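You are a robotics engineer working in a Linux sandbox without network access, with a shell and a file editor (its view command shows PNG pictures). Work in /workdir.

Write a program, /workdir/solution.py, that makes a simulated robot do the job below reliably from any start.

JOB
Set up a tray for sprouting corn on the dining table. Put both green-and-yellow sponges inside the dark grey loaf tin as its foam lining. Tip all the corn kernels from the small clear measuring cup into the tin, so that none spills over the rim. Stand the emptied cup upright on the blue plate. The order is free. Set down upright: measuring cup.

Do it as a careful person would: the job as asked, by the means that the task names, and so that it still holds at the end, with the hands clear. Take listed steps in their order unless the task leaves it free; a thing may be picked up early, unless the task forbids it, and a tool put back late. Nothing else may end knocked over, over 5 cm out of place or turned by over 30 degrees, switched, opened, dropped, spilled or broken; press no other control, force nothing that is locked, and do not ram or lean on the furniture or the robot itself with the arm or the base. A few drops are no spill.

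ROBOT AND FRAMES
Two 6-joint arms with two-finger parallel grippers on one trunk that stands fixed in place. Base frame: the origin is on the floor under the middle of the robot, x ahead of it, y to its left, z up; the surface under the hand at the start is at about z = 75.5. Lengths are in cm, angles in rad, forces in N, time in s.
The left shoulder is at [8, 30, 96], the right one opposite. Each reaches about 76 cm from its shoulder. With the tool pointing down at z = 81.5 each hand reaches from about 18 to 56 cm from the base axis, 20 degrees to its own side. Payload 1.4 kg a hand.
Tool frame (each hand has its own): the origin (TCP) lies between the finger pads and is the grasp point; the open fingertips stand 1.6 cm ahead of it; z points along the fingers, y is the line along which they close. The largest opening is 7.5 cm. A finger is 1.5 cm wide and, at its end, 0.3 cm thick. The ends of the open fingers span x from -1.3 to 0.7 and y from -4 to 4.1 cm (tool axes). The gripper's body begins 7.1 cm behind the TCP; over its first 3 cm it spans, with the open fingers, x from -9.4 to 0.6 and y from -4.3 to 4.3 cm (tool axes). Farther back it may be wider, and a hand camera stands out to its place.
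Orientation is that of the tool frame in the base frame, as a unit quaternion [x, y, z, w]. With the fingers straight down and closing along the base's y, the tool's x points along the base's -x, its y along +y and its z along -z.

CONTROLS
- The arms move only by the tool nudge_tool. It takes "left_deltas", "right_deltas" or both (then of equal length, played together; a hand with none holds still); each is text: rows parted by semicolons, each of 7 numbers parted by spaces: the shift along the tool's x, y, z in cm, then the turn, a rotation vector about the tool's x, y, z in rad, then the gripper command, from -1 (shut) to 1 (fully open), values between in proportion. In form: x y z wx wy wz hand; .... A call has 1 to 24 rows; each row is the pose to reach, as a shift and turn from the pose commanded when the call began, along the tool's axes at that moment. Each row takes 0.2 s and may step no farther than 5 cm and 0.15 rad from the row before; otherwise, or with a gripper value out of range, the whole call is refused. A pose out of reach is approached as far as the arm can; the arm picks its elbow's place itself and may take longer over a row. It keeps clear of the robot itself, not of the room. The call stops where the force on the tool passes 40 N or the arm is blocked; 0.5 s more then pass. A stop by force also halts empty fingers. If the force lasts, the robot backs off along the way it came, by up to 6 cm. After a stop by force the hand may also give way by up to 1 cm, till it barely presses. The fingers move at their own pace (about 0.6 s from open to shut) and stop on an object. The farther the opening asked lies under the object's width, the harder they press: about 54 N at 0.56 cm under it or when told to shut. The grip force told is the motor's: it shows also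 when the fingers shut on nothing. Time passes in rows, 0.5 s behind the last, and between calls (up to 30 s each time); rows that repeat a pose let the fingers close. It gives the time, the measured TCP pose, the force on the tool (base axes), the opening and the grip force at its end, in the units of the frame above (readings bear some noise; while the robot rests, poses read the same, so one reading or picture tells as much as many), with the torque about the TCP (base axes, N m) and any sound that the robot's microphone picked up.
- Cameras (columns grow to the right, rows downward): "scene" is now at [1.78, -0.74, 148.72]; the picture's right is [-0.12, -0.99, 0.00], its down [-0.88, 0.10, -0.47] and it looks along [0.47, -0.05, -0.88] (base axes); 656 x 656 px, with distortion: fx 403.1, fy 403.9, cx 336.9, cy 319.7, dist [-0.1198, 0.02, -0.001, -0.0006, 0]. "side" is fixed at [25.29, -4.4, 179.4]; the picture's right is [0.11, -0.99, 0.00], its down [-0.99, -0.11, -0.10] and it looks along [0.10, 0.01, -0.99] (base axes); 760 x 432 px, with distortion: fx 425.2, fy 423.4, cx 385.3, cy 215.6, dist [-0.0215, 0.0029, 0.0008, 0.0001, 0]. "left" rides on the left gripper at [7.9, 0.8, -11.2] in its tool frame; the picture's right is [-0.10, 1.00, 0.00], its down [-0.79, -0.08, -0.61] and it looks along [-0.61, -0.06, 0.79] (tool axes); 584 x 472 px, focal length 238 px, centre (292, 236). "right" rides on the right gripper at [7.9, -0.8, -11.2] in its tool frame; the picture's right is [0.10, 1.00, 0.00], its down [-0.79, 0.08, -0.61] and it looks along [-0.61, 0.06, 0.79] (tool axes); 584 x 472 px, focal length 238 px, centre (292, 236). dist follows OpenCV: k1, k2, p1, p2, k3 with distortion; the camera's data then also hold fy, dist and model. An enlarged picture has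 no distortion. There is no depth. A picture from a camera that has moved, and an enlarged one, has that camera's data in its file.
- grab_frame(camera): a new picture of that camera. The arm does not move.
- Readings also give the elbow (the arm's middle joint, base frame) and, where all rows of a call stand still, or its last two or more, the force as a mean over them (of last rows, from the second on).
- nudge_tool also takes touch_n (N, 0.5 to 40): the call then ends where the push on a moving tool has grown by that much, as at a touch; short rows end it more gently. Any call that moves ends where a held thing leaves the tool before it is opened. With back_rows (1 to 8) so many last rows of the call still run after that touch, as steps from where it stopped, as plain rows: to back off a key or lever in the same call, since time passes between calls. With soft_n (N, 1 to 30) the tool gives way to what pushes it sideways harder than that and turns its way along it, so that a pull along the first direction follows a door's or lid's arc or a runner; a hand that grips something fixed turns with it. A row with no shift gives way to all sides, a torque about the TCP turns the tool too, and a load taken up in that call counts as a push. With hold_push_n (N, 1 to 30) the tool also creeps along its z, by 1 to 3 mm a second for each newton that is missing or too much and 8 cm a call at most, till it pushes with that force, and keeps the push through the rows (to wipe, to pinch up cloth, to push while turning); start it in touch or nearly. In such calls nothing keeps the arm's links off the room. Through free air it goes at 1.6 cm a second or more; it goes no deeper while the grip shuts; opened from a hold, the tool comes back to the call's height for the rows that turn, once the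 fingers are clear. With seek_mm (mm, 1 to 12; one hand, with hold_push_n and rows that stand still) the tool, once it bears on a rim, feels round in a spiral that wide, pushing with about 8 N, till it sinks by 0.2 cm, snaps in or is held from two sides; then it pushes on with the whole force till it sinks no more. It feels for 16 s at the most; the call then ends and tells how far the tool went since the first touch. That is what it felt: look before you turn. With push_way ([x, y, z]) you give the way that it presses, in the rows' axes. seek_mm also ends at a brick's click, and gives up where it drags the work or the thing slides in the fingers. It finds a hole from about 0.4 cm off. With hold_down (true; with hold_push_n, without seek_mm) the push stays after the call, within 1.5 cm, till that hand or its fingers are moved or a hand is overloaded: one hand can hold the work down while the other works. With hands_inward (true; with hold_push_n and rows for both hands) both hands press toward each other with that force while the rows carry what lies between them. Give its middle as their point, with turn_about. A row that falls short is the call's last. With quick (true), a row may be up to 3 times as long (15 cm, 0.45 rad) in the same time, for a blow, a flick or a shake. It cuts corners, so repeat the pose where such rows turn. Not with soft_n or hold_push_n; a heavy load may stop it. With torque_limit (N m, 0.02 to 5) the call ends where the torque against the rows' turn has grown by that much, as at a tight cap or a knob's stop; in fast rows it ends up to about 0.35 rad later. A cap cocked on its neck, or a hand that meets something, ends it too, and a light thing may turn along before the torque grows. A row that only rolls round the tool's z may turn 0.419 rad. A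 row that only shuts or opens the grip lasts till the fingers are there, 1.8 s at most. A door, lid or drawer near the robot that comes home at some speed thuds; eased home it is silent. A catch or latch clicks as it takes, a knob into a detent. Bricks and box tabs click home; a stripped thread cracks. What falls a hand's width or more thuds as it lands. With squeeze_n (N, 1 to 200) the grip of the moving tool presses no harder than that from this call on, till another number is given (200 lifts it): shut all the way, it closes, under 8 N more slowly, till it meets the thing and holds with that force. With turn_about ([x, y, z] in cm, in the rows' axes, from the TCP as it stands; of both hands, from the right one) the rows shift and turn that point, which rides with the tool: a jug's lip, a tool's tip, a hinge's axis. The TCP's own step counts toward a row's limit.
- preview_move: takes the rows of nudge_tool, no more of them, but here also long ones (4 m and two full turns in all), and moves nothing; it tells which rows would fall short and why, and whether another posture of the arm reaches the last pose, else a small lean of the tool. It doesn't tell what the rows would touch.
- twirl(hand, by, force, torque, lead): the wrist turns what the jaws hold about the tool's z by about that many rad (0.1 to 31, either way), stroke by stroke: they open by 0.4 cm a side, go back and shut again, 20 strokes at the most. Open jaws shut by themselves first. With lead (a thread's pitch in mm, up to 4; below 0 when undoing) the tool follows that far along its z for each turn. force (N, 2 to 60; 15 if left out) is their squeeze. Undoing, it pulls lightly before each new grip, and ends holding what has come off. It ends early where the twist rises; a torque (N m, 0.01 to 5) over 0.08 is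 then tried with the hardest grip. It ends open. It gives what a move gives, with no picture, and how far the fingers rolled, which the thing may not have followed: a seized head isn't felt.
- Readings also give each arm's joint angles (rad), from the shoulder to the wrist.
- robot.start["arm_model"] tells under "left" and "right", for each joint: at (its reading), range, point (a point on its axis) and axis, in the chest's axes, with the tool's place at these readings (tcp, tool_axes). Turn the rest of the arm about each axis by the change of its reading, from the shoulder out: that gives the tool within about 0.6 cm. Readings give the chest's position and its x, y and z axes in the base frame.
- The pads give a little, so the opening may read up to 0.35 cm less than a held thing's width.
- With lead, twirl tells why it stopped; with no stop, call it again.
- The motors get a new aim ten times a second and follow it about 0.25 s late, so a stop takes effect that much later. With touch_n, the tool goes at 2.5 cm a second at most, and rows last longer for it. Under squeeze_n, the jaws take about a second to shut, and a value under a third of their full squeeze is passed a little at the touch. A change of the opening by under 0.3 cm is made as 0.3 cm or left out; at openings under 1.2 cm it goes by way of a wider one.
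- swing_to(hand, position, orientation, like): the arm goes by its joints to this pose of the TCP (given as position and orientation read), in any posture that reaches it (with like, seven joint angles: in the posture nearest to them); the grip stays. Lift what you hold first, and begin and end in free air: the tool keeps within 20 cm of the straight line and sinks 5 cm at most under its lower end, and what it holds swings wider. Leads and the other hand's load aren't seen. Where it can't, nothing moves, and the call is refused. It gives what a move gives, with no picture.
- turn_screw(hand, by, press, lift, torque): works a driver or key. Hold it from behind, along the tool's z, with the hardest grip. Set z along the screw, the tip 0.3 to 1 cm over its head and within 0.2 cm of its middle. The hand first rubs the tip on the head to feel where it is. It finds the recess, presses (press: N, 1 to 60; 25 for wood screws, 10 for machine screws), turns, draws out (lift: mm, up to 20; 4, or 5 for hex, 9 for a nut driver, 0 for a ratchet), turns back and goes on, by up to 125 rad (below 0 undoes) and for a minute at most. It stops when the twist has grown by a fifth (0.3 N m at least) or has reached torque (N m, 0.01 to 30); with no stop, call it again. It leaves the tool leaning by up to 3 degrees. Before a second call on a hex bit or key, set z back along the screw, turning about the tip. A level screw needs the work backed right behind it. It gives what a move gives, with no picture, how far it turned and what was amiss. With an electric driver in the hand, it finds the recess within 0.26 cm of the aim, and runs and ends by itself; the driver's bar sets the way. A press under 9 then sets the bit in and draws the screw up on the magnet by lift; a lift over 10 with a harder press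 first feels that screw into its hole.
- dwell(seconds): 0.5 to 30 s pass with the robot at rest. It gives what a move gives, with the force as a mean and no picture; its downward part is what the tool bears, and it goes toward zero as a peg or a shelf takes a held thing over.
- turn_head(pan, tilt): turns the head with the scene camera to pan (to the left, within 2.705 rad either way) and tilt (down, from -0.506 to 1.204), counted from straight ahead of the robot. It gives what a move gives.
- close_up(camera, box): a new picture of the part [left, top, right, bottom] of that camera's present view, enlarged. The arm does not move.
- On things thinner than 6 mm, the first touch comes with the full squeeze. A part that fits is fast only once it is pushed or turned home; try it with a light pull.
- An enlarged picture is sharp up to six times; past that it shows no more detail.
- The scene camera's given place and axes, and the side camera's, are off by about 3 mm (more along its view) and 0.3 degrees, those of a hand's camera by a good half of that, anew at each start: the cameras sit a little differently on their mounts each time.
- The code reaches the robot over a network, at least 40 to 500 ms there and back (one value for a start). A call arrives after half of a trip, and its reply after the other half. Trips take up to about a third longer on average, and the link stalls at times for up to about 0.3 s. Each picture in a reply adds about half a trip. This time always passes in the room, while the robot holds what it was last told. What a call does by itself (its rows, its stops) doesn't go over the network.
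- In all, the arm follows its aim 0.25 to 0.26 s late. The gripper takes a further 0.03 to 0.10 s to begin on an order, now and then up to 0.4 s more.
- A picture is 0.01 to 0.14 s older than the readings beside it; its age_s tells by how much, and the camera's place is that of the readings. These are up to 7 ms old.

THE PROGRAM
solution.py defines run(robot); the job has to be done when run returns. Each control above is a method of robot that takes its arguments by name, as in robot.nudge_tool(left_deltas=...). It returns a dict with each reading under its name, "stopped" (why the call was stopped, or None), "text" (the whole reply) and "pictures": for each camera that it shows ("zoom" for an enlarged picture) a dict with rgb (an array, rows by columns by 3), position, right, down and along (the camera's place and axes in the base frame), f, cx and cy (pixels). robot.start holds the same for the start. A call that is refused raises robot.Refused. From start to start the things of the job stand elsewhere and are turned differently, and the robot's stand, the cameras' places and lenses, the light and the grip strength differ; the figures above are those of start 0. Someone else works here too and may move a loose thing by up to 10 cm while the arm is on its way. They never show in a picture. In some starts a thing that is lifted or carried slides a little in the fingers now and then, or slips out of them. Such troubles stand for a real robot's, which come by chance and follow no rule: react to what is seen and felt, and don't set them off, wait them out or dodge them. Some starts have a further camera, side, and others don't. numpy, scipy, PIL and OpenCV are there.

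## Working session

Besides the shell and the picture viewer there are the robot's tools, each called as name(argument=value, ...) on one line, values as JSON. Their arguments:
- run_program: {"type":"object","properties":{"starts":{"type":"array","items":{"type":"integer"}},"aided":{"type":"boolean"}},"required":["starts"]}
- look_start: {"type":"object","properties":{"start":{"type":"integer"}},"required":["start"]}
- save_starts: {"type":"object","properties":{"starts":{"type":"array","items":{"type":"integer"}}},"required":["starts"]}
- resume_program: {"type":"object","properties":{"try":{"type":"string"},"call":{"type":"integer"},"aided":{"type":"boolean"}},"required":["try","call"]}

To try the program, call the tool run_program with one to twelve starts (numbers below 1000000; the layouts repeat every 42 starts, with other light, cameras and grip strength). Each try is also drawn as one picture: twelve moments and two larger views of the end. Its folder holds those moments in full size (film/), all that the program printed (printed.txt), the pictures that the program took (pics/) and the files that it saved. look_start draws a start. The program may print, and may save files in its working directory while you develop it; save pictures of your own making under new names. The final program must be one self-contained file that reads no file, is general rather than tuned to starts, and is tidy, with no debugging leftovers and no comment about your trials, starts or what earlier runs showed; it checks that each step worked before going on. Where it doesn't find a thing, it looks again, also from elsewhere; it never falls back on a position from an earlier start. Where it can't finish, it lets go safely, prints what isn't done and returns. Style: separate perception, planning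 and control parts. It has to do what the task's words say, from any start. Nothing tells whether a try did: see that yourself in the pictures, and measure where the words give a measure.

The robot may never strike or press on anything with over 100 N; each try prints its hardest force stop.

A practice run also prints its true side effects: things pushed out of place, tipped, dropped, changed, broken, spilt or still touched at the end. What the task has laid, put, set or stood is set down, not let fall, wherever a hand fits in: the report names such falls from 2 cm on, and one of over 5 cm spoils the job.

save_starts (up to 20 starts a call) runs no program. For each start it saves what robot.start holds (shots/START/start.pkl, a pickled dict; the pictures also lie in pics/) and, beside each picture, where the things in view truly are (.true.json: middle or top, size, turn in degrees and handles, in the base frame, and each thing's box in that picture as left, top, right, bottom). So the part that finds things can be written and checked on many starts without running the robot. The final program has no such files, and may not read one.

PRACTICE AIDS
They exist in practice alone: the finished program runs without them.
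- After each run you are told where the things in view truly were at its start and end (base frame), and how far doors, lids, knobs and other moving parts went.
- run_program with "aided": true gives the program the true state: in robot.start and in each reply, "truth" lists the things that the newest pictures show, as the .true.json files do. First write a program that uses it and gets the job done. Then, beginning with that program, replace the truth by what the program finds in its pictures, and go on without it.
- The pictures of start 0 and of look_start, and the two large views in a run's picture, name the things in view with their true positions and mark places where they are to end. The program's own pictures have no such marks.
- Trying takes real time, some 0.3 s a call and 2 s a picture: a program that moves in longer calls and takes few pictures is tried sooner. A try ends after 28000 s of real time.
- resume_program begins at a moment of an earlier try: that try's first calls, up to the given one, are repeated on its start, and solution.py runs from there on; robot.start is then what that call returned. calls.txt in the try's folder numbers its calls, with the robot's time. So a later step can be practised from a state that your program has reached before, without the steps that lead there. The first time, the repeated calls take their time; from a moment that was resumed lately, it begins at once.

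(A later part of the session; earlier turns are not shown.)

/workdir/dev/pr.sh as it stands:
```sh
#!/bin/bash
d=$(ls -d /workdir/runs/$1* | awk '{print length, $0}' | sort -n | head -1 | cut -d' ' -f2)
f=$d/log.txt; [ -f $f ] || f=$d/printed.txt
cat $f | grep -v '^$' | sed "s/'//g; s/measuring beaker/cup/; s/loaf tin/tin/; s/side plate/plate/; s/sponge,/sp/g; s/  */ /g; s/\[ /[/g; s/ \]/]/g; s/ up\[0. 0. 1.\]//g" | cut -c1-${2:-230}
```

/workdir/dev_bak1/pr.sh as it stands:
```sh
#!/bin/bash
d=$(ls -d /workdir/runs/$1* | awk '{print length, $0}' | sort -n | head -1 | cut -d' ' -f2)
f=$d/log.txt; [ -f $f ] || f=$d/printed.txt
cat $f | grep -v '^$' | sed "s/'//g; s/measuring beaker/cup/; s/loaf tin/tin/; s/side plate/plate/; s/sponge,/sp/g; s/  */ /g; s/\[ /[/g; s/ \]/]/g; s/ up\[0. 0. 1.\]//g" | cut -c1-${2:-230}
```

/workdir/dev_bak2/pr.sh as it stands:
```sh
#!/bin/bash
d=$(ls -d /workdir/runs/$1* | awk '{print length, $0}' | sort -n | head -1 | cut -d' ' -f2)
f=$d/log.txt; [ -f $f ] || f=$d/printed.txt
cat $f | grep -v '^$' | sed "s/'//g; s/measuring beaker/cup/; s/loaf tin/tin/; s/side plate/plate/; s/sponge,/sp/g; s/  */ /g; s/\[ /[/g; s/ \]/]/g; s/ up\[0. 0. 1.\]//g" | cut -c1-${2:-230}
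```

run_program(starts=[57,58,59,61,62,63,64,65,69,70,71,72], aided=true)

```text
start 57: the program ran to its end; ended at 221 s after 167 calls; force stops 0; side effects: none; picture: runs/032_start57/film.png
truly, at the start (base frame, cm): sponge middle [34.6, 2.9, 77.1]; loaf tin middle [55.4, -2.3, 79.0], turned -141.0 degrees; sponge middle [68.9, 14.3, 77.1]; measuring beaker middle [48.0, -21.1, 79.3], turned 28.0 degrees; side plate middle [24.8, -10.1, 76.6], turned 45.0 degrees; salt shaker middle [55.7, -28.5, 81.5], turned -135.0 degrees; pepper shaker middle [59.4, -32.1, 81.5], turned -135.0 degrees; serving turntable middle [65.1, -22.6, 77.7], turned to -0.0 degrees (shut 0.0, open 360.0)
truly, at the end (base frame, cm): sponge middle [52.0, -5.1, 78.1]; loaf tin middle [55.4, -2.3, 79.0], turned -141.0 degrees; sponge middle [59.4, 0.9, 78.1]; measuring beaker middle [25.0, -9.4, 79.8], turned 63.0 degrees; side plate middle [24.8, -10.1, 76.6], turned 45.0 degrees
truly, parts that move: serving turntable turns from 0 (shut) to 360 (open) degrees: -0 at the start, -0 to -0 on the way, -0 at the end
take lay release take lay release take_cup pour stand_cup

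start 58: the program ran to its end; ended at 192 s after 126 calls; force stops 0; side effects: none; picture: runs/032_start58/film.png
truly, at the start (base frame, cm): sponge middle [28.4, 34.2, 77.1]; loaf tin middle [44.0, 37.0, 79.0], turned -90.0 degrees; sponge middle [47.8, 61.4, 77.1]; measuring beaker middle [47.8, 19.0, 79.3], turned 142.0 degrees; side plate middle [30.8, 11.4, 76.6], turned -106.0 degrees; salt shaker middle [64.5, 19.3, 81.5], turned -90.0 degrees; serving turntable middle [67.0, 30.0, 77.7], turned to -0.0 degrees (shut 0.0, open 360.0); pepper shaker middle [69.7, 19.3, 81.5], turned -90.0 degrees; juice glass middle [55.0, 70.0, 80.0], turned -90.0 degrees
truly, at the end (base frame, cm): sponge middle [43.9, 41.0, 78.0]; loaf tin middle [44.0, 37.0, 79.0], turned -90.0 degrees; sponge middle [44.0, 32.4, 78.1]; measuring beaker middle [30.9, 11.1, 79.8], turned -4.0 degrees; side plate middle [30.8, 11.4, 76.6], turned -106.0 degrees
truly, parts that move: serving turntable turns from 0 (shut) to 360 (open) degrees: -0 at the start, -0 to -0 on the way, -0 at the end
take lay release take lay release take_cup pour stand_cup

start 59: the program ran to its end; ended at 252 s after 180 calls; force stops 0; side effects: none; picture: runs/032_start59/film.png
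truly, at the start (base frame, cm): sponge middle [47.4, 3.0, 77.1]; loaf tin middle [60.9, -4.7, 79.0], turned 52.0 degrees; sponge middle [73.7, 13.3, 77.1]; measuring beaker middle [50.9, -25.2, 79.3], turned -86.0 degrees; side plate middle [29.9, -11.5, 76.6], turned -141.0 degrees; salt shaker middle [59.3, -32.0, 81.5], turned -135.0 degrees; pepper shaker middle [62.9, -35.6, 81.5], turned -135.0 degrees; serving turntable middle [68.6, -26.2, 77.7], turned to -0.0 degrees (shut 0.0, open 360.0)
truly, at the end (base frame, cm): sponge middle [63.8, -0.9, 78.1]; loaf tin middle [60.9, -4.7, 79.0], turned 52.0 degrees; sponge middle [58.1, -8.2, 78.1]; measuring beaker middle [29.1, -11.2, 79.8], turned -54.0 degrees; side plate middle [29.9, -11.5, 76.6], turned -141.0 degrees
truly, parts that move: serving turntable turns from 0 (shut) to 360 (open) degrees: -0 at the start, -0 to -0 on the way, -0 at the end
take lay release slide slide take lay release take_cup pour stand_cup

start 61: the program ran to its end; ended at 258 s after 140 calls; force stops 0; side effects: none; picture: runs/032_start61/film.png
truly, at the start (base frame, cm): sponge middle [34.4, 29.6, 77.1]; loaf tin middle [49.0, 37.0, 79.0], turned -90.0 degrees; sponge middle [58.8, 57.7, 77.1]; measuring beaker middle [56.1, 19.7, 79.3], turned 97.0 degrees; side plate middle [35.8, 10.9, 76.6], turned -13.0 degrees; salt shaker middle [69.5, 19.3, 81.5], turned -90.0 degrees; serving turntable middle [72.0, 30.0, 77.7], turned to -0.0 degrees (shut 0.0, open 360.0); pepper shaker middle [74.7, 19.3, 81.5], turned -90.0 degrees
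truly, at the end (base frame, cm): sponge middle [49.0, 32.9, 78.1]; loaf tin middle [49.0, 37.0, 79.0], turned -90.0 degrees; sponge middle [49.0, 42.0, 78.0]; measuring beaker middle [36.3, 10.8, 79.8], turned 59.0 degrees; side plate middle [35.8, 10.9, 76.6], turned -13.0 degrees
truly, parts that move: serving turntable turns from 0 (shut) to 360 (open) degrees: -0 at the start, -0 to -0 on the way, -0 at the end
take lay release slide take lay release take_cup pour stand_cup

start 62: the program ran to its end; ended at 209 s after 152 calls; force stops 0; side effects: none; picture: runs/032_start62/film.png
truly, at the start (base frame, cm): sponge middle [28.3, 37.2, 77.1]; loaf tin middle [44.0, 37.0, 79.0], turned -90.0 degrees; sponge middle [55.9, 61.3, 77.1]; measuring beaker middle [51.6, 18.3, 79.3], turned 73.0 degrees; side plate middle [32.7, 10.4, 76.6], turned 174.0 degrees; salt shaker middle [64.5, 19.3, 81.5], turned -90.0 degrees; serving turntable middle [67.0, 30.0, 77.7], turned to -0.0 degrees (shut 0.0, open 360.0); pepper shaker middle [69.7, 19.3, 81.5], turned -90.0 degrees; juice glass middle [55.0, 70.0, 80.0], turned -90.0 degrees
truly, at the end (base frame, cm): sponge middle [43.9, 32.6, 78.1]; loaf tin middle [44.0, 37.0, 79.0], turned -90.0 degrees; sponge middle [44.0, 41.9, 78.1]; measuring beaker middle [33.9, 9.3, 79.8], turned -53.0 degrees; side plate middle [32.7, 10.4, 76.6], turned 175.0 degrees
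truly, parts that move: serving turntable turns from 0 (shut) to 360 (open) degrees: -0 at the start, -0 to -0 on the way, -0 at the end
take lay release slide take lay release take_cup pour stand_cup

start 63: the program ran to its end; ended at 214 s after 160 calls; force stops 0; side effects: none; picture: runs/032_start63/film.png
truly, at the start (base frame, cm): sponge middle [41.8, -0.2, 77.1]; loaf tin middle [57.3, -4.9, 79.0], turned -135.0 degrees; sponge middle [73.5, 4.8, 77.1]; measuring beaker middle [51.2, -23.9, 79.3], turned 178.0 degrees; side plate middle [30.0, -12.3, 76.6], turned 142.0 degrees; salt shaker middle [59.3, -32.0, 81.5], turned -135.0 degrees; pepper shaker middle [62.9, -35.6, 81.5], turned -135.0 degrees; serving turntable middle [68.6, -26.2, 77.7], turned to -0.0 degrees (shut 0.0, open 360.0)
truly, at the end (base frame, cm): sponge middle [54.4, -7.8, 78.1]; loaf tin middle [57.3, -5.0, 79.0], turned -135.0 degrees; sponge middle [60.7, -1.6, 78.0]; measuring beaker middle [30.9, -12.4, 79.8], turned -158.0 degrees; side plate middle [30.0, -12.3, 76.6], turned 142.0 degrees
truly, parts that move: serving turntable turns from 0 (shut) to 360 (open) degrees: -0 at the start, -0 to -0 on the way, -0 at the end
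take lay release slide take lay release take_cup pour stand_cup

start 64: the program ran to its end; ended at 252 s after 143 calls; force stops 0; side effects: none; picture: runs/032_start64/film.png
truly, at the start (base frame, cm): sponge middle [35.2, 39.9, 77.1]; loaf tin middle [53.7, 38.4, 79.0], turned -94.0 degrees; sponge middle [57.9, 58.2, 77.1]; measuring beaker middle [58.3, 19.0, 79.3], turned -142.0 degrees; side plate middle [37.0, 11.0, 76.6], turned -90.0 degrees; salt shaker middle [69.5, 19.3, 81.5], turned -90.0 degrees; serving turntable middle [72.0, 30.0, 77.7], turned to -0.0 degrees (shut 0.0, open 360.0); pepper shaker middle [74.7, 19.3, 81.5], turned -90.0 degrees
truly, at the end (base frame, cm): sponge middle [53.4, 33.9, 78.1]; loaf tin middle [53.7, 38.4, 79.0], turned -94.0 degrees; sponge middle [54.0, 43.2, 78.1]; measuring beaker middle [37.0, 10.3, 79.8], turned 114.0 degrees; side plate middle [37.0, 11.0, 76.6], turned -90.0 degrees
truly, parts that move: serving turntable turns from 0 (shut) to 360 (open) degrees: -0 at the start, -0 to -0 on the way, -0 at the end
take lay release slide take lay release take_cup pour stand_cup

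start 65: the program ran to its end; ended at 229 s after 151 calls; force stops 0; side effects: none; picture: runs/032_start65/film.png
truly, at the start (base frame, cm): sponge middle [49.1, 8.3, 77.1]; loaf tin middle [57.3, -4.9, 79.0], turned -135.0 degrees; sponge middle [75.6, 11.9, 77.1]; measuring beaker middle [48.4, -21.3, 79.3], turned -82.0 degrees; side plate middle [29.6, -15.1, 76.6], turned 54.0 degrees; salt shaker middle [59.3, -32.0, 81.5], turned -135.0 degrees; pepper shaker middle [62.9, -35.6, 81.5], turned -135.0 degrees; serving turntable middle [68.6, -26.2, 77.7], turned to -0.0 degrees (shut 0.0, open 360.0)
truly, at the end (base frame, cm): sponge middle [54.2, -8.1, 78.1]; loaf tin middle [57.3, -5.0, 79.0], turned -135.0 degrees; sponge middle [60.7, -1.5, 78.1]; measuring beaker middle [29.3, -15.6, 79.8], turned -92.0 degrees; side plate middle [29.6, -15.1, 76.6], turned 54.0 degrees
truly, parts that move: serving turntable turns from 0 (shut) to 360 (open) degrees: -0 at the start, -0 to -0 on the way, -0 at the end
take lay release slide take lay release take_cup pour stand_cup

start 69: the program ran to its end; ended at 275 s after 165 calls; force stops 0; side effects: none; picture: runs/032_start69/film.png
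truly, at the start (base frame, cm): sponge middle [51.9, 6.5, 77.1]; loaf tin middle [57.3, -7.8, 79.0], turned 44.0 degrees; sponge middle [76.3, 15.6, 77.1]; measuring beaker middle [51.4, -26.9, 79.3], turned -132.0 degrees; side plate middle [31.1, -14.8, 76.6], turned 136.0 degrees; salt shaker middle [59.3, -32.0, 81.5], turned -135.0 degrees; pepper shaker middle [62.9, -35.6, 81.5], turned -135.0 degrees; serving turntable middle [68.6, -26.2, 77.7], turned to -0.0 degrees (shut 0.0, open 360.0)
truly, at the end (base frame, cm): sponge middle [60.5, -5.6, 78.1]; loaf tin middle [57.7, -8.6, 79.0], turned 47.0 degrees; sponge middle [54.6, -11.9, 78.0]; measuring beaker middle [31.8, -15.0, 79.8], turned -133.0 degrees; side plate middle [31.1, -14.8, 76.6], turned 136.0 degrees
truly, parts that move: serving turntable turns from 0 (shut) to 360 (open) degrees: -0 at the start, -0 to -0 on the way, -0 at the end
take lay release slide topple slide take lay release take_cup pour stand_cup

start 70: the program ran to its end; ended at 486 s after 299 calls; force stops 2, the hardest at 40 N; side effects: none; picture: runs/032_start70/film.png
truly, at the start (base frame, cm): sponge middle [42.5, 5.2, 77.1]; loaf tin middle [57.3, -4.9, 79.0], turned -135.0 degrees; sponge middle [73.8, 5.5, 77.1]; measuring beaker middle [45.7, -20.0, 79.3], turned 75.0 degrees; side plate middle [30.4, -14.8, 76.6], turned -135.0 degrees; salt shaker middle [59.3, -32.0, 81.5], turned -135.0 degrees; pepper shaker middle [62.9, -35.6, 81.5], turned -135.0 degrees; serving turntable middle [68.6, -26.2, 77.7], turned to -0.0 degrees (shut 0.0, open 360.0)
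truly, at the end (base frame, cm): sponge middle [54.4, -7.8, 78.1]; loaf tin middle [57.3, -4.9, 79.0], turned -135.0 degrees; sponge middle [73.8, 5.5, 77.1]; measuring beaker middle [29.7, -14.7, 79.8], turned 83.0 degrees; side plate middle [30.4, -14.8, 76.6], turned -135.0 degrees
truly, parts that move: serving turntable turns from 0 (shut) to 360 (open) degrees: -0 at the start, -0 to -0 on the way, -0 at the end
take lay !! the tin or the sponge does not stay in place. let_go put_down take lay release slide !! a sponge is not where it was. let_go slide !! a sponge is not where it was. let_go slide !! a sponge is not where it was. let_go slide !! a sponge is not where it was. let_go slide !! a sponge is not where it was. let_go slide !! a sponge is not where it was. let_go slide !! a sponge is not where it was. let_go slide !! a sponge is not where it was. let_go slide !! a sponge is not where it was. let_go slide !! a sponge is not where it was. let_go slide !! a sponge is not where it was. let_go slide !! a sponge is not where it was. let_go take_cup pour stand_cup Not done: a sponge is not in the tin.

start 71: the program ran to its end; ended at 187 s after 132 calls; force stops 0; side effects: none; picture: runs/032_start71/film.png
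truly, at the start (base frame, cm): sponge middle [32.2, 26.6, 77.1]; loaf tin middle [51.3, 38.8, 79.0], turned -82.0 degrees; sponge middle [50.1, 59.4, 77.1]; measuring beaker middle [56.1, 18.9, 79.3], turned 54.0 degrees; side plate middle [38.0, 10.5, 76.6], turned -85.0 degrees; salt shaker middle [69.5, 19.3, 81.5], turned -90.0 degrees; serving turntable middle [72.0, 30.0, 77.7], turned to -0.0 degrees (shut 0.0, open 360.0); pepper shaker middle [74.7, 19.3, 81.5], turned -90.0 degrees
truly, at the end (base frame, cm): sponge middle [51.9, 34.6, 78.1]; loaf tin middle [51.3, 38.8, 79.0], turned -82.0 degrees; sponge middle [50.6, 43.9, 78.1]; measuring beaker middle [38.5, 10.2, 79.8], turned -56.0 degrees; side plate middle [38.0, 10.5, 76.6], turned -85.0 degrees
truly, parts that move: serving turntable turns from 0 (shut) to 360 (open) degrees: -0 at the start, -0 to -0 on the way, -0 at the end
take lay release take lay release take_cup pour stand_cup

start 72: the program ran to its end; ended at 190 s after 135 calls; force stops 0; side effects: none; picture: runs/032_start72/film.png
truly, at the start (base frame, cm): sponge middle [31.8, 39.2, 77.1]; loaf tin middle [51.3, 38.4, 79.0], turned -93.0 degrees; sponge middle [47.8, 64.5, 77.1]; measuring beaker middle [51.7, 20.3, 79.3], turned 21.0 degrees; side plate middle [35.7, 9.7, 76.6], turned 178.0 degrees; salt shaker middle [69.5, 19.3, 81.5], turned -90.0 degrees; serving turntable middle [72.0, 30.0, 77.7], turned to -0.0 degrees (shut 0.0, open 360.0); pepper shaker middle [74.7, 19.3, 81.5], turned -90.0 degrees
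truly, at the end (base frame, cm): sponge middle [51.1, 34.3, 78.1]; loaf tin middle [51.3, 38.4, 79.0], turned -93.0 degrees; sponge middle [51.5, 42.8, 78.1]; measuring beaker middle [36.1, 9.6, 79.8], turned 22.0 degrees; side plate middle [35.7, 9.7, 76.6], turned 178.0 degrees
truly, parts that move: serving turntable turns from 0 (shut) to 360 (open) degrees: -0 at the start, -0 to -0 on the way, -0 at the end
take lay release take lay release take_cup pour stand_cup
```

```bash
cd /workdir/dev; ./pr.sh 032_start70 200 | grep -v "^ shot.*zoom" | head -150
```

```text
 shot 0 scene start [(sp [42.5, 5.2, 77.1], 78.7, 90), (tin, [57.3, -4.9, 79.0], 0, -135.0), (sp [73.8, 5.5, 77.1], 78.7, -31), (cup, [45.7, -20.0, 79.3], 0, 75.0), (plate, [30.4, -14.8, 76.6], 0, -13
 shot 1 left start [(sp [42.5, 5.2, 77.1], 78.7, 90), (tin, [57.3, -4.9, 79.0], 0, -135.0), (sp [73.8, 5.5, 77.1], 78.7, -31), (cup, [45.7, -20.0, 79.3], 0, 75.0), (plate, [30.4, -14.8, 76.6], 0, -135
 shot 2 right start [(sp [42.5, 5.2, 77.1], 78.7, 90), (tin, [57.3, -4.9, 79.0], 0, -135.0), (sp [73.8, 5.5, 77.1], 78.7, -31), (cup, [45.7, -20.0, 79.3], 0, 75.0), (plate, [30.4, -14.8, 76.6], 0, -13
 t4.8 left n18 at[27.76 44.53 132.56] off[0.3 -0.15 -0.5] [-1. 0.8 -0.8] F[0.7 0.5 0.8] w7.51 gf0.0 room0.64
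 t9.0 right n18 at[27.61 -44.76 132.56] off[0.15 -0.08 -0.5] [0.4 1.1 -0.3] F[1.1 2.4 -2.5] w7.51 gf0.1 room0.64
 shot 3 scene survey [(sp [42.5, 5.2, 77.1], 78.7, 90), (tin, [57.3, -4.9, 79.0], 0, -135.0), (sp [73.8, 5.5, 77.1], 78.7, -31), (cup, [45.7, -20.0, 79.3], 0, 75.0), (plate, [30.4, -14.8, 76.6], 0, -1
 -> survey (1.9s) tin [57.15 -4.91 75.5] yaw45 | plate [29.91 -14.69 75.5] yaw0 | cup [45.44 -19.97 75.5] yaw0 corn True | sp [42.16 5.38 77.1] yaw90 | sp [73.71 5.65 77.1] yaw148
== take_sponge ([42.16 5.38 77.1] yaw90, [42.16 5.38 78.31] yaw90 up[0. -0.64 -0.77])
 t17.3 left n29 at[43.93 4.43 103.83] off[-0.05 -0.08 0.51] [-0.1 -0.7 0.1] F[-0.2 1. 1.2] w7.51 gf0.1 room0.68
 t18.9 left n5 at[42.27 5.27 85.49] off[0.11 -0.11 0.68] [-0.5 -0.9 -0.] F[-2.7 0.9 1.8] w7.51 gf0.1 room0.68
 shot 7 left sponge [(sp [42.5, 5.2, 77.1], 78.7, 90), (tin, [57.3, -4.9, 79.0], 0, -135.0), (sp [73.8, 5.5, 77.1], 78.7, -31), (cup, [45.7, -20.0, 79.3], 0, 75.0), (plate, [30.4, -14.8, 76.6], 0, -13
 fits [(0.97, 1.0), (0.86, 1.0)]
 -> sponge (0.2s) seen [42.89 3.73 79.01] yaw89 up[-0.07 0.1 0.99] upright [42.43 4.37 78.86] shift [0.26 -1.01 1.76] moved False
 t21.1 left n6 at[42.51 4.42 82.63] off[0.19 -0.05 0.43] [0.4 -0.8 0.] F[-1.1 -0.2 2.2] w7.51 gf0.1 room0.63
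 shot 8 left sponge [(sp [42.5, 5.2, 77.1], 78.7, 90), (tin, [57.3, -4.9, 79.0], 0, -135.0), (sp [73.8, 5.5, 77.1], 78.7, -31), (cup, [45.7, -20.0, 79.3], 0, 75.0), (plate, [30.4, -14.8, 76.6], 0, -13
 fits [(0.95, 1.0), (0.88, 1.0)]
 -> sponge (0.2s) seen [42.53 3.97 78.98] yaw89 up[-0.08 0.11 0.99] upright [42.25 4.38 78.96] shift [0.08 -1. 1.86] moved False
 t22.8 left n4 at[42.31 4.37 81.47] off[0.25 -0.06 0.53] [0.4 -0.7 -0.3] F[0.8 0.3 2.3] w7.51 gf0.2 room0.60
 shot 9 left sponge [(sp [42.5, 5.2, 77.1], 78.7, 90), (tin, [57.3, -4.9, 79.0], 0, -135.0), (sp [73.8, 5.5, 77.1], 78.7, -31), (cup, [45.7, -20.0, 79.3], 0, 75.0), (plate, [30.4, -14.8, 76.6], 0, -13
 fits [(0.9, 0.84), (0.8, 0.86)]
 -> sponge (0.2s) seen [42.38 4.1 78.99] yaw89 up[-0.08 0.12 0.99] upright [42.18 4.39 78.98] shift [0.01 -0.99 1.88] moved False
 t24.2 left n3 at[42.21 4.38 80.09] off[0.29 -0.07 0.42] [0. -0.8 -0.] F[0.1 0. 2.9] w7.51 gf0.0 room0.61
 shot 10 left sponge [(sp [42.5, 5.2, 77.1], 78.7, 90), (tin, [57.3, -4.9, 79.0], 0, -135.0), (sp [73.8, 5.5, 77.1], 78.7, -31), (cup, [45.7, -20.0, 79.3], 0, 75.0), (plate, [30.4, -14.8, 76.6], 0, -1
 fits [(0.87, 0.65), (0.78, 0.68)]
 -> sponge (0.2s) seen [42.31 4.25 79.] yaw91 up[-0.09 0.12 0.99] upright [42.21 4.38 78.99] shift [0.05 -0.99 1.89] moved False
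 t25.7 left n1 at[42.15 4.28 80.17] off[0.23 -0.17 0.5] [-0.1 -0.7 -0.3] F[-1.9 0.8 1.7] w4.9 gf4.9 room0.61
 t27.5 left n6 at[41.86 4.48 89.31] off[-0.29 0.2 -0.86] [0.7 1.1 0.] F[0. -0.1 -3.1] w4.88 gf4.3 room0.61
 shot 11 left held_sponge [(sp [42.3, 5.3, 85.9], 87.7, -89), (tin, [57.3, -4.9, 79.0], 0, -135.0), (sp [73.8, 5.5, 77.1], 78.7, -31), (cup, [45.7, -20.0, 79.3], 0, 75.0), (plate, [30.4, -14.8, 76.6],
 fits [(0.98, 0.26), (0.76, 0.23)]
 -> held_sponge (0.2s) [0.64 0. 1.11] yaw-0 up[-0.62 -0. -0.78]
== lay_sponge ([0.64 0. 1.11] yaw-0 up[-0.62 -0. -0.78])
 t31.2 left n11 at[53.85 -7.63 88.8] off[-0.04 0.24 0.03] [-0.2 -0.1 -0.3] F[-10. 7.9 -3.1] w4.88 gf4.3 room0.37
 shot 12 left held_sponge [(sp [54.1, -5.7, 84.9], 87.3, -43), (tin, [57.3, -4.9, 79.0], 0, -135.0), (sp [73.8, 5.5, 77.1], 78.7, -31), (cup, [45.7, -20.0, 79.3], 0, 75.0), (plate, [30.4, -14.8, 76.6]
 fits [(0.79, 0.24), (0.71, 0.22)]
 -> held_sponge (0.2s) [0.42 -0. 1.15] yaw-0 up[-0.63 -0. -0.78]
 shot 13 scene tin [(sp [54.3, -5.8, 85.3], 87.6, 134), (tin, [57.3, -4.9, 79.0], 0, -135.0), (sp [73.8, 5.5, 77.1], 78.7, -31), (cup, [45.7, -20.0, 79.3], 0, 75.0), (plate, [30.4, -14.8, 76.6], 0, -1
 shot 14 left tin [(sp [54.3, -5.8, 85.3], 87.6, 134), (tin, [57.3, -4.9, 79.0], 0, -135.0), (sp [73.8, 5.5, 77.1], 78.7, -31), (cup, [45.7, -20.0, 79.3], 0, 75.0), (plate, [30.4, -14.8, 76.6], 0, -13
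 fits [(0.54, 0.63)]
 shot 15 scene tin [(sp [54.3, -5.8, 85.3], 87.6, 134), (tin, [57.3, -4.9, 79.0], 0, -135.0), (sp [73.8, 5.5, 77.1], 78.7, -31), (cup, [45.7, -20.0, 79.3], 0, 75.0), (plate, [30.4, -14.8, 76.6], 0, -1
 fits [(0.98, 0.41)]
 -> tin (3.3s) seen [57.07 -4.87 75.5] yaw45 upright [57.07 -4.87 75.5] shift [-0.08 0.04 0.] moved False
 t36.6 left n4 at[53.79 -7.89 87.73] off[0.03 0.09 0.5] [-0.1 -0.1 -0.2] F[-5. 4.9 0.6] w4.88 gf4.3 room0.46
 shot 16 left held_sponge [(sp [54.1, -5.9, 84.0], 86.3, 136), (tin, [57.3, -4.9, 79.0], 0, -135.0), (sp [73.8, 5.5, 77.1], 78.7, -31), (cup, [45.7, -20.0, 79.3], 0, 75.0), (plate, [30.4, -14.8, 76.6]
 fits [(0.76, 0.23), (0.75, 0.23)]
 -> held_sponge (0.2s) [0.77 -0. 0.96] yaw-0 up[-0.63 0. -0.78]
 shot 17 scene tin [(sp [54.1, -5.9, 84.0], 86.3, 136), (tin, [57.3, -4.9, 79.0], 0, -135.0), (sp [73.8, 5.5, 77.1], 78.7, -31), (cup, [45.7, -20.0, 79.3], 0, 75.0), (plate, [30.4, -14.8, 76.6], 0, -1
 shot 18 left tin [(sp [54.1, -5.9, 84.0], 86.3, -43), (tin, [57.3, -4.9, 79.0], 0, -135.0), (sp [73.8, 5.5, 77.1], 78.7, -31), (cup, [45.7, -20.0, 79.3], 0, 75.0), (plate, [30.4, -14.8, 76.6], 0, -13
 fits [(0.31, 0.48)]
 shot 19 scene tin [(sp [54.1, -5.9, 83.9], 86.3, 135), (tin, [57.3, -4.9, 79.0], 0, -135.0), (sp [73.8, 5.5, 77.1], 78.7, -31), (cup, [45.7, -20.0, 79.3], 0, 75.0), (plate, [30.4, -14.8, 76.6], 0, -1
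 fits [(0.96, 0.4)]
 -> tin (3.3s) seen [57.07 -4.87 75.5] yaw45 upright [57.07 -4.87 75.5] shift [-0.08 0.04 0.] moved False
 t42.0 left n4 at[54.13 -8.22 86.7] off[0.17 -0.11 1.17] [-0.6 -0.7 -0.2] F[1.1 -0.8 3.4] w4.9 gf3.8 room0.50
 shot 20 left held_sponge [(sp [54.5, -6.2, 83.0], 85.7, -42), (tin, [57.3, -4.9, 79.0], 0, -135.0), (sp [73.8, 5.5, 77.1], 78.7, -31), (cup, [45.7, -20.0, 79.3], 0, 75.0), (plate, [30.4, -14.8, 76.6]
 fits [(0.58, 0.24), (0.35, 0.21)]
 -> held_sponge (0.1s) [0.54 -0. 1.03] yaw-0 up[-0.69 0. -0.73]
 shot 21 scene tin [(sp [54.5, -6.2, 83.0], 85.7, -42), (tin, [57.3, -4.9, 79.0], 0, -135.0), (sp [73.8, 5.5, 77.1], 78.7, -31), (cup, [45.7, -20.0, 79.3], 0, 75.0), (plate, [30.4, -14.8, 76.6], 0, -1
 shot 22 left tin [(sp [54.5, -6.2, 83.0], 85.7, -42), (tin, [57.3, -4.9, 79.0], 0, -135.0), (sp [73.8, 5.5, 77.1], 78.7, -31), (cup, [45.7, -20.0, 79.3], 0, 75.0), (plate, [30.4, -14.8, 76.6], 0, -13
 fits [(0.22, 0.56)]
 shot 23 scene tin [(sp [54.5, -6.2, 83.0], 85.6, 135), (tin, [57.3, -4.9, 79.0], 0, -135.0), (sp [73.8, 5.5, 77.1], 78.7, -31), (cup, [45.7, -20.0, 79.3], 0, 75.0), (plate, [30.4, -14.8, 76.6], 0, -1
 fits [(0.98, 0.38)]
 -> tin (3.6s) seen [57.07 -4.87 75.5] yaw45 upright [57.07 -4.87 75.5] shift [-0.08 0.04 0.] moved False
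 t47.4 left n3 at[54.08 -8.1 86.24] off[0.41 -0.36 0.17] [-0.9 -1.1 -0.2] F[1. -1.9 -0.2] w4.9 gf4.8 room0.50
 shot 24 left held_sponge [(sp [54.4, -6.2, 82.6], 85.6, 136), (tin, [57.3, -4.9, 79.0], 0, -135.0), (sp [73.8, 5.5, 77.1], 78.7, -31), (cup, [45.7, -20.0, 79.3], 0, 75.0), (plate, [30.4, -14.8, 76.6]
 fits [(1.0, 0.25), (0.77, 0.24)]
 -> held_sponge (0.2s) [0.2 -0. 1.09] yaw0 up[-0.73 -0. -0.68]
 shot 25 scene tin [(sp [54.4, -6.2, 82.6], 85.6, 136), (tin, [57.3, -4.9, 79.0], 0, -135.0), (sp [73.8, 5.5, 77.1], 78.7, -31), (cup, [45.7, -20.0, 79.3], 0, 75.0), (plate, [30.4, -14.8, 76.6], 0, -1
 shot 26 left tin [(sp [54.4, -6.2, 82.6], 85.6, 136), (tin, [57.3, -4.9, 79.0], 0, -135.0), (sp [73.8, 5.5, 77.1], 78.7, -31), (cup, [45.7, -20.0, 79.3], 0, 75.0), (plate, [30.4, -14.8, 76.6], 0, -13
 fits [(0.22, 0.56)]
 shot 27 scene tin [(sp [54.4, -6.2, 82.6], 85.6, 135), (tin, [57.3, -4.9, 79.0], 0, -135.0), (sp [73.8, 5.5, 77.1], 78.7, -31), (cup, [45.7, -20.0, 79.3], 0, 75.0), (plate, [30.4, -14.8, 76.6], 0, -1
 fits [(0.98, 0.37)]
 -> tin (3.5s) seen [57.07 -4.87 75.5] yaw45 upright [57.07 -4.87 75.5] shift [-0.08 0.04 0.] moved False
 t52.9 left n3 at[53.96 -7.98 86.08] off[0.76 -0.7 0.48] [-1.5 -1.8 -0.1] F[11.1 -8.9 0.4] w4.9 gf4.4 room0.61
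 shot 28 left held_sponge [(sp [54.4, -6.2, 82.4], 85.5, -44), (tin, [57.3, -4.9, 79.0], 0, -135.0), (sp [73.8, 5.5, 77.1], 78.7, -31), (cup, [45.7, -20.0, 79.3], 0, 75.0), (plate, [30.4, -14.8, 76.6]
 fits [(0.93, 0.26), (0.75, 0.25)]
 -> held_sponge (0.1s) [0.07 -0. 1.22] yaw0 up[-0.76 -0. -0.65]
 shot 29 scene tin [(sp [54.4, -6.2, 82.5], 85.5, -44), (tin, [57.3, -4.9, 79.0], 0, -135.0), (sp [73.8, 5.5, 77.1], 78.7, -31), (cup, [45.7, -20.0, 79.3], 0, 75.0), (plate, [30.4, -14.8, 76.6], 0, -1
 shot 30 left tin [(sp [54.4, -6.2, 82.5], 85.5, -44), (tin, [57.3, -4.9, 79.0], 0, -135.0), (sp [73.8, 5.5, 77.1], 78.7, -31), (cup, [45.7, -20.0, 79.3], 0, 75.0), (plate, [30.4, -14.8, 76.6], 0, -13
 fits [(0.26, 0.57)]
 shot 31 scene tin [(sp [54.4, -6.2, 82.5], 85.6, -44), (tin, [57.3, -4.9, 79.0], 0, -135.0), (sp [73.8, 5.5, 77.1], 78.7, -31), (cup, [45.7, -20.0, 79.3], 0, 75.0), (plate, [30.4, -14.8, 76.6], 0, -1
 fits [(0.97, 0.38)]
 -> tin (3.4s) seen [57.07 -4.87 75.5] yaw45 upright [57.07 -4.87 75.5] shift [-0.08 0.04 0.] moved False
 t58.2 left n3 at[53.95 -7.97 88.74] off[-0.01 0.01 0.16] [-0. -0.4 -0.1] F[-11.7 9.2 -1.5] w4.88 gf4.6 room0.45
 t60.0 left n3 at[53.33 -7.53 88.3] off[-0.16 -0.06 -0.8] [0.6 1.1 0.1] F[6.6 -6.2 1.3] w4.88 gf4.9 room0.74
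 shot 32 left held_sponge [(sp [53.7, -6.0, 84.3], 86.5, -44), (tin, [57.3, -4.9, 79.0], 0, -135.0), (sp [73.8, 5.5, 77.1], 78.7, -31), (cup, [45.7, -20.0, 79.3], 0, 75.0), (plate, [30.4, -14.8, 76.6]
 fits [(0.62, 0.26), (0.53, 0.25)]
 -> held_sponge (0.1s) [0.78 0. 1.15] yaw0 up[-0.64 -0. -0.77]
 shot 33 scene tin [(sp [53.7, -6.0, 84.3], 86.5, -44), (tin, [57.3, -4.9, 79.0], 0, -135.0), (sp [73.8, 5.5, 77.1], 78.7, -31), (cup, [45.7, -20.0, 79.3], 0, 75.0), (plate, [30.4, -14.8, 76.6], 0, -1
 shot 34 left tin [(sp [53.7, -6.0, 84.3], 86.5, -44), (tin, [57.3, -4.9, 79.0], 0, -135.0), (sp [73.8, 5.5, 77.1], 78.7, -31), (cup, [45.7, -20.0, 79.3], 0, 75.0), (plate, [30.4, -14.8, 76.6], 0, -13
 fits [(0.29, 0.5)]
 shot 35 scene tin [(sp [53.7, -6.0, 84.3], 86.5, -44), (tin, [57.3, -4.9, 79.0], 0, -135.0), (sp [73.8, 5.5, 77.1], 78.7, -31), (cup, [45.7, -20.0, 79.3], 0, 75.0), (plate, [30.4, -14.8, 76.6], 0, -1
 fits [(0.93, 0.41)]
 -> tin (3.6s) seen [56.89 -4.81 75.5] yaw47 upright [56.89 -4.81 75.5] shift [-0.27 0.1 0.] moved False
 t65.6 left n3 at[53.72 -7.74 88.12] off[-0.17 0.08 -0.8] [0.7 0.7 -0.5] F[-0.7 0.7 -1.3] w4.88 gf4.6 room0.76
 shot 36 left held_sponge [(sp [54.3, -6.1, 84.1], 86.3, 135), (tin, [57.3, -4.9, 79.0], 0, -135.0), (sp [73.8, 5.5, 77.1], 78.7, -31), (cup, [45.7, -20.0, 79.3], 0, 75.0), (plate, [30.4, -14.8, 76.6]
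 fits [(0.75, 0.25), (0.45, 0.19)]
 -> held_sponge (0.1s) [0.73 0. 1.28] yaw0 up[-0.64 -0. -0.77]
 shot 37 scene tin [(sp [54.3, -6.1, 84.1], 86.3, 135), (tin, [57.3, -4.9, 79.0], 0, -135.0), (sp [73.8, 5.5, 77.1], 78.7, -31), (cup, [45.7, -20.0, 79.3], 0, 75.0), (plate, [30.4, -14.8, 76.6], 0, -1
 shot 38 left tin [(sp [54.3, -6.1, 84.1], 86.3, 135), (tin, [57.3, -4.9, 79.0], 0, -135.0), (sp [73.8, 5.5, 77.1], 78.7, -31), (cup, [45.7, -20.0, 79.3], 0, 75.0), (plate, [30.4, -14.8, 76.6], 0, -13
 fits [(0.27, 0.57)]
 shot 39 scene tin [(sp [54.3, -6.1, 84.1], 86.3, 135), (tin, [57.3, -4.9, 79.0], 0, -135.0), (sp [73.8, 5.5, 77.1], 78.7, -31), (cup, [45.7, -20.0, 79.3], 0, 75.0), (plate, [30.4, -14.8, 76.6], 0, -1
 fits [(0.96, 0.41)]
 -> tin (3.5s) seen [56.89 -4.81 75.5] yaw47 upright [56.89 -4.81 75.5] shift [-0.27 0.1 0.] moved False
 t70.9 left n3 at[53.63 -7.66 90.23] off[-0.09 0.08 -0.39] [0.3 0.2 -0.2] F[-5.4 5.1 -2.3] w4.88 gf4.3 room0.61
 t72.8 left n3 at[53.9 -7.96 89.46] off[0.05 -0.13 0.51] [-0.5 -0.4 0.2] F[-0.8 0. 0.] w4.88 gf4.5 room0.48
 shot 40 left held_sponge [(sp [54.2, -6.3, 85.5], 87.8, -43), (tin, [57.3, -4.9, 79.0], 0, -135.0), (sp [73.8, 5.5, 77.1], 78.7, -31), (cup, [45.7, -20.0, 79.3], 0, 75.0), (plate, [30.4, -14.8, 76.6]
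 fits [(0.76, 0.24), (0.58, 0.19)]
 -> held_sponge (0.1s) [0.67 0. 1.32] yaw0 up[-0.64 -0. -0.77]
 shot 41 scene tin [(sp [54.2, -6.3, 85.5], 87.8, -43), (tin, [57.3, -4.9, 79.0], 0, -135.0), (sp [73.8, 5.5, 77.1], 78.7, -31), (cup, [45.7, -20.0, 79.3], 0, 75.0), (plate, [30.4, -14.8, 76.6], 0, -1
 shot 42 left tin [(sp [54.2, -6.3, 85.5], 87.8, -43), (tin, [57.3, -4.9, 79.0], 0, -135.0), (sp [73.8, 5.5, 77.1], 78.7, -31), (cup, [45.7, -20.0, 79.3], 0, 75.0), (plate, [30.4, -14.8, 76.6], 0, -13
 fits [(0.57, 0.62)]
 shot 43 scene tin [(sp [54.2, -6.3, 85.5], 87.8, -43), (tin, [57.3, -4.9, 79.0], 0, -135.0), (sp [73.8, 5.5, 77.1], 78.7, -31), (cup, [45.7, -20.0, 79.3], 0, 75.0), (plate, [30.4, -14.8, 76.6], 0, -1
 fits [(0.98, 0.4)]
 -> tin (3.6s) seen [57.07 -4.88 75.5] yaw45 upright [57.07 -4.88 75.5] shift [-0.08 0.03 0.] moved False
 t78.4 left n4 at[53.74 -7.81 87.11] off[0.05 -0.16 0.07] [-0.4 -0.2 -0.2] F[4.3 -3.8 2.] w4.9 gf4.6 room0.58
 shot 44 left held_sponge [(sp [54.1, -6.1, 83.3], 85.8, -43), (tin, [57.3, -4.9, 79.0], 0, -135.0), (sp [73.8, 5.5, 77.1], 78.7, -31), (cup, [45.7, -20.0, 79.3], 0, 75.0), (plate, [30.4, -14.8, 76.6]
 fits [(0.71, 0.22), (0.71, 0.21)]
 -> held_sponge (0.1s) [0.47 0. 0.96] yaw0 up[-0.64 -0. -0.77]
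 shot 45 scene tin [(sp [54.1, -6.1, 83.3], 85.8, -43), (tin, [57.3, -4.9, 79.0], 0, -135.0), (sp [73.8, 5.5, 77.1], 78.7, -31), (cup, [45.7, -20.0, 79.3], 0, 75.0), (plate, [30.4, -14.8, 76.6], 0, -1
 shot 46 left tin [(sp [54.1, -6.1, 83.3], 85.8, -43), (tin, [57.3, -4.9, 79.0], 0, -135.0), (sp [73.8, 5.5, 77.1], 78.7, -31), (cup, [45.7, -20.0, 79.3], 0, 75.0), (plate, [30.4, -14.8, 76.6], 0, -13
 fits [(0.65, 0.35)]
 -> tin (3.3s) seen [48.06 -0.66 75.93] yaw45 up[0.02 -0.02 1.] upright [48.3 -0.85 75.7] shift [-8.85 4.07 0.2] moved True
 t83.4 left n3 at[53.92 -7.97 90.36] off[0.18 -0.16 0.75] [-0.6 -0.9 -0.1] F[-6.2 4.1 -0.5] w4.88 gf4.3 room0.44
 t86.7 left n8 at[45.21 -3.84 88.23] off[0.22 -0.08 -0.31] [0.3 0. -0.2] F[5.5 -3.5 1.1] w4.9 gf4.4 room1.24
 shot 47 left held_sponge [(sp [46.1, -2.1, 84.5], 86.7, -43), (tin, [57.3, -4.9, 79.0], 0, -135.0), (sp [73.8, 5.5, 77.1], 78.7, -31), (cup, [45.7, -20.0, 79.3], 0, 75.0), (plate, [30.4, -14.8, 76.6]
 fits [(1.0, 0.24), (0.74, 0.22)]
 -> held_sponge (0.1s) [0.68 -0. 0.87] yaw0 up[-0.59 -0. -0.81]
 shot 48 scene tin [(sp [46.1, -2.1, 84.5], 86.7, -43), (tin, [57.3, -4.9, 79.0], 0, -135.0), (sp [73.8, 5.5, 77.1], 78.7, -31), (cup, [45.7, -20.0, 79.3], 0, 75.0), (plate, [30.4, -14.8, 76.6], 0, -1
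 shot 49 left tin [(sp [46.1, -2.1, 84.5], 86.7, -43), (tin, [57.3, -4.9, 79.0], 0, -135.0), (sp [73.8, 5.5, 77.1], 78.7, -31), (cup, [45.7, -20.0, 79.3], 0, 75.0), (plate, [30.4, -14.8, 76.6], 0, -13
 fits [(0.4, 0.6)]
 shot 50 scene tin [(sp [46.1, -2.1, 84.5], 86.6, -43), (tin, [57.3, -4.9, 79.0], 0, -135.0), (sp [73.8, 5.5, 77.1], 78.7, -31), (cup, [45.7, -20.0, 79.3], 0, 75.0), (plate, [30.4, -14.8, 76.6], 0, -1
 fits [(0.91, 0.27), (0.94, 0.28), (0.8, 0.29), (0.85, 0.11)]
 -> tin (6.4s) seen [56.17 -4.58 75.5] yaw51 upright [56.17 -4.58 75.5] shift [7.87 -3.73 0.] moved True
 t95.0 left n3 at[45.11 -3.69 89.77] off[-0.1 0.15 -0.96] [0.7 0.9 -0.1] F[1.1 0.8 -2.3] w4.88 gf4.3 room1.15
Traceback (most recent call last):
 File "solution.py", line 1706, in advance_sponge
 return self.lay_sponge(arm, self.take_sponge(arm, sp plan))
 ~~~~~~~~~~~~~~~^^^^^^^^^^^^^^^^^^^^^^^^^^^^^^^^^^^^^^^^^^
 File "solution.py", line 1955, in f
 r = f0(self, *a, **k)
 File "solution.py", line 1781, in lay_sponge
 raise Setback("the tin or the sponge does not stay in place")
<run_path>.Setback: the tin or the sponge does not stay in place
Setback: the tin or the sponge does not stay in place.
== let_go ()
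== put_down ()
 t96.2 left n3 at[45. -3.5 91.76] off[-0.11 0.19 -1.01] [0.6 0.9 0.1] F[-4.2 3.7 -2.9] w4.88 gf4.1 room1.04
 t97.8 left n5 at[45.06 -3.64 92.05] off[-0.05 0.05 -0.72] [0.5 0.9 0.] F[6.9 -4.8 -0.3] w4.88 gf4.6 room1.29
 t100.0 left n8 at[41.48 -0.68 83.39] off[0.16 -0.25 0.58] [-0.5 -0.5 0.] F[-0.3 -0.3 2.3] w4.88 gf4.0 room0.92
 t101.2 left n3 at[41.45 -0.6 82.5] off[0.13 -0.17 0.49] [-0.3 -0.5 0.1] F[-0.3 0.6 3.6] w4.88 gf4.8 room0.92
 t102.4 left n3 at[41.36 -0.63 81.71] off[0.04 -0.2 0.5] [-0.3 -0.3 -0.] F[-0.9 0.6 2.2] w4.88 gf3.6 room0.91
```

```bash
cd /workdir/dev; cat lg.py; python3 lg.py 032_start70 3 480 13,14,18,26,42,46; ./pr.sh 032_start70 200 | grep -v "^ shot.*zoom" | sed -n '150,330p' | grep -v "^ shot" | grep -n -A14 "== slide" | head -70
```

```text
import sys,pickle,glob,cv2,numpy as np
from mont import mont
def log(run):
    L=pickle.load(open(sorted(glob.glob(f'/workdir/runs/{run}*'),key=len)[0]+'/log.pkl','rb'))
    for e in L:
        if 'jpg' in e['pic']: e['pic']['rgb']=cv2.imdecode(np.frombuffer(e['pic'].pop('jpg'),np.uint8),1)
    return L
if __name__=='__main__':
    L=log(sys.argv[1]); cols=int(sys.argv[2]); size=int(sys.argv[3]); ims=[]
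    for k in (map(int,sys.argv[4].split(',')) if len(sys.argv)>4 else range(len(L))):
        im=L[k]['pic']['rgb'][:,:,::-1].copy(); s=size/im.shape[1]; im=cv2.resize(im,None,fx=s,fy=s,interpolation=cv2.INTER_AREA)
        cv2.putText(im,f"{k} {L[k]['tag']}",(4,16),0,.55,(0,255,255),1); ims.append(im)
    cv2.imwrite('/tmp/a.png',mont(ims,cols))
56:== slide_sponge ([73.71 5.66 77.1] yaw148, Slide above=True from [72.46 5.78 79.72] to [67.43 15.34 79.72] end [69.05 14.51 77.1] yaw148)
57- t164.6 left n1 at[27.45 44.69 133.1] off[-0.01 0.01 0.04] [0.2 0. 0.2] F[1.4 -1.2 0.7] w0.0 gf45.1 room0.64
58- t169.9 left n29 at[68.76 6.86 102.97] off[-0.42 0.08 -0.78] [0.6 0.9 0.1] F[-11.7 3.5 -3.4] w0.0 gf45.6 room0.39
59- t171.6 left n5 at[72.22 5.69 85.75] off[-0.24 -0.09 0.03] [0.2 -0.4 0.] F[-12.2 2.5 -1.] w0.0 gf45.1 room0.20
60- fits [(0.0, 1.0), (0.0, 1.0)]
61- -> sponge (0.2s) None
62-Traceback (most recent call last):
63- File "solution.py", line 1711, in sighted
64- seen = in_place(self.eyes.sponge(arm, sp last) or last, "a sponge")
65- File "solution.py", line 1585, in in_place
66- expect(sighting is not None and not sighting.moved, f"{name} is not where it was")
67- ~~~~~~^^^^^^^^^^^^^^^^^^^^^^^^^^^^^^^^^^^^^^^^^^^^^^^^^^^^^^^^^^^^^^^^^^^^^^^^^^^^
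68- File "solution.py", line 1580, in expect
69- raise Setback(complaint)
70-<run_path>.Setback: a sponge is not where it was
--
77:== slide_sponge ([73.72 5.66 77.1] yaw148, Slide above=True from [72.47 5.78 79.72] to [67.44 15.34 79.72] end [69.06 14.51 77.1] yaw148)
78- t190.1 left n29 at[68.74 6.74 103.18] off[-0.44 -0.04 -0.58] [0.5 0.7 0.] F[-14.3 4.3 -4.5] w0.0 gf45.3 room0.39
79- t191.7 left n5 at[72.55 5.63 86.26] off[0.08 -0.15 0.54] [-0.1 -1.2 0.1] F[-12.5 4.7 0.2] w0.0 gf45.3 room0.20
80- fits [(0.0, 1.0), (0.1, 1.0)]
81- -> sponge (0.2s) None
82-Traceback (most recent call last):
83- File "solution.py", line 1711, in sighted
84- seen = in_place(self.eyes.sponge(arm, sp last) or last, "a sponge")
85- File "solution.py", line 1585, in in_place
86- expect(sighting is not None and not sighting.moved, f"{name} is not where it was")
87- ~~~~~~^^^^^^^^^^^^^^^^^^^^^^^^^^^^^^^^^^^^^^^^^^^^^^^^^^^^^^^^^^^^^^^^^^^^^^^^^^^^
88- File "solution.py", line 1580, in expect
89- raise Setback(complaint)
90-<run_path>.Setback: a sponge is not where it was
91-Setback: a sponge is not where it was.
--
98:== slide_sponge ([73.72 5.65 77.1] yaw148, Slide above=True from [72.47 5.77 79.72] to [67.43 15.32 79.72] end [69.05 14.49 77.1] yaw148)
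99- t210.0 left n30 at[67.16 7.4 108.58] off[-0.5 0.17 0.91] [-0.1 -1.4 0.2] F[-11.4 3.6 -3.5] w0.0 gf0.1 room0.44
100- t211.8 left n6 at[73.38 5.39 88.74] off[0.91 -0.38 3.02] [-1. -4.1 0.] F[-16.3 5.8 0.8] w0.0 gf0.0 room0.20
101- fits [(0.0, 1.0), (0.0, 1.0)]
102- -> sponge (0.2s) None
103-Traceback (most recent call last):
104- File "solution.py", line 1711, in sighted
105- seen = in_place(self.eyes.sponge(arm, sp last) or last, "a sponge")
106- File "solution.py", line 1585, in in_place
107- expect(sighting is not None and not sighting.moved, f"{name} is not where it was")
108- ~~~~~~^^^^^^^^^^^^^^^^^^^^^^^^^^^^^^^^^^^^^^^^^^^^^^^^^^^^^^^^^^^^^^^^^^^^^^^^^^^^
109- File "solution.py", line 1580, in expect
110- raise Setback(complaint)
111-<run_path>.Setback: a sponge is not where it was
112-Setback: a sponge is not where it was.
--
119:== slide_sponge ([73.67 5.64 77.1] yaw147, Slide above=True from [72.43 5.77 79.72] to [67.45 15.35 79.72] end [69.07 14.52 77.1] yaw147)
120- t230.5 left n26 at[73.97 9.45 94.83] off[1. -0.08 5.52] [-2. -6.7 0.1] F[-16. 5.3 -2.2] w0.0 gf0.1 room0.29
121- t231.5 left n2 at[74.04 5.47 92.16] off[1.61 -0.3 6.44] [-2.1 -7.9 -0.1] F[-15.4 5.2 -0.3] w0.0 gf0.1 room0.21
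122- fits [(0.35, 1.0), (0.12, 1.0)]
123- -> sponge (0.2s) None
124-Traceback (most recent call last):
125- File "solution.py", line 1711, in sighted
126- seen = in_place(self.eyes.sponge(arm, sp last) or last, "a sponge")
127- File "solution.py", line 1585, in in_place
128- expect(sighting is not None and not sighting.moved, f"{name} is not where it was")
129- ~~~~~~^^^^^^^^^^^^^^^^^^^^^^^^^^^^^^^^^^^^^^^^^^^^^^^^^^^^^^^^^^^^^^^^^^^^^^^^^^^^
130- File "solution.py", line 1580, in expect
131- raise Setback(complaint)
132-<run_path>.Setback: a sponge is not where it was
133-Setback: a sponge is not where it was.
--
139:== slide_sponge ([73.67 5.65 77.1] yaw147, Slide above=True from [72.43 5.77 79.72] to [67.46 15.36 79.72] end [69.08 14.53 77.1] yaw147)
140- t250.5 left n26 at[74.04 9.47 94.53] off[1.08 -0.04 5.23] [-2.2 -6.8 -0.1] F[-14.9 3.5 -1.3] w0.0 gf0.1 room0.29
141- t251.5 left n2 at[73.94 5.61 91.06] off[1.51 -0.16 5.34] [-2.1 -7. -0.1] F[-16.8 4.2 -0.7] w0.0 gf0.1 room0.21
142- fits [(0.09, 1.0), (0.0, 1.0)]
143- -> sponge (0.2s) None
144-Traceback (most recent call last):
```

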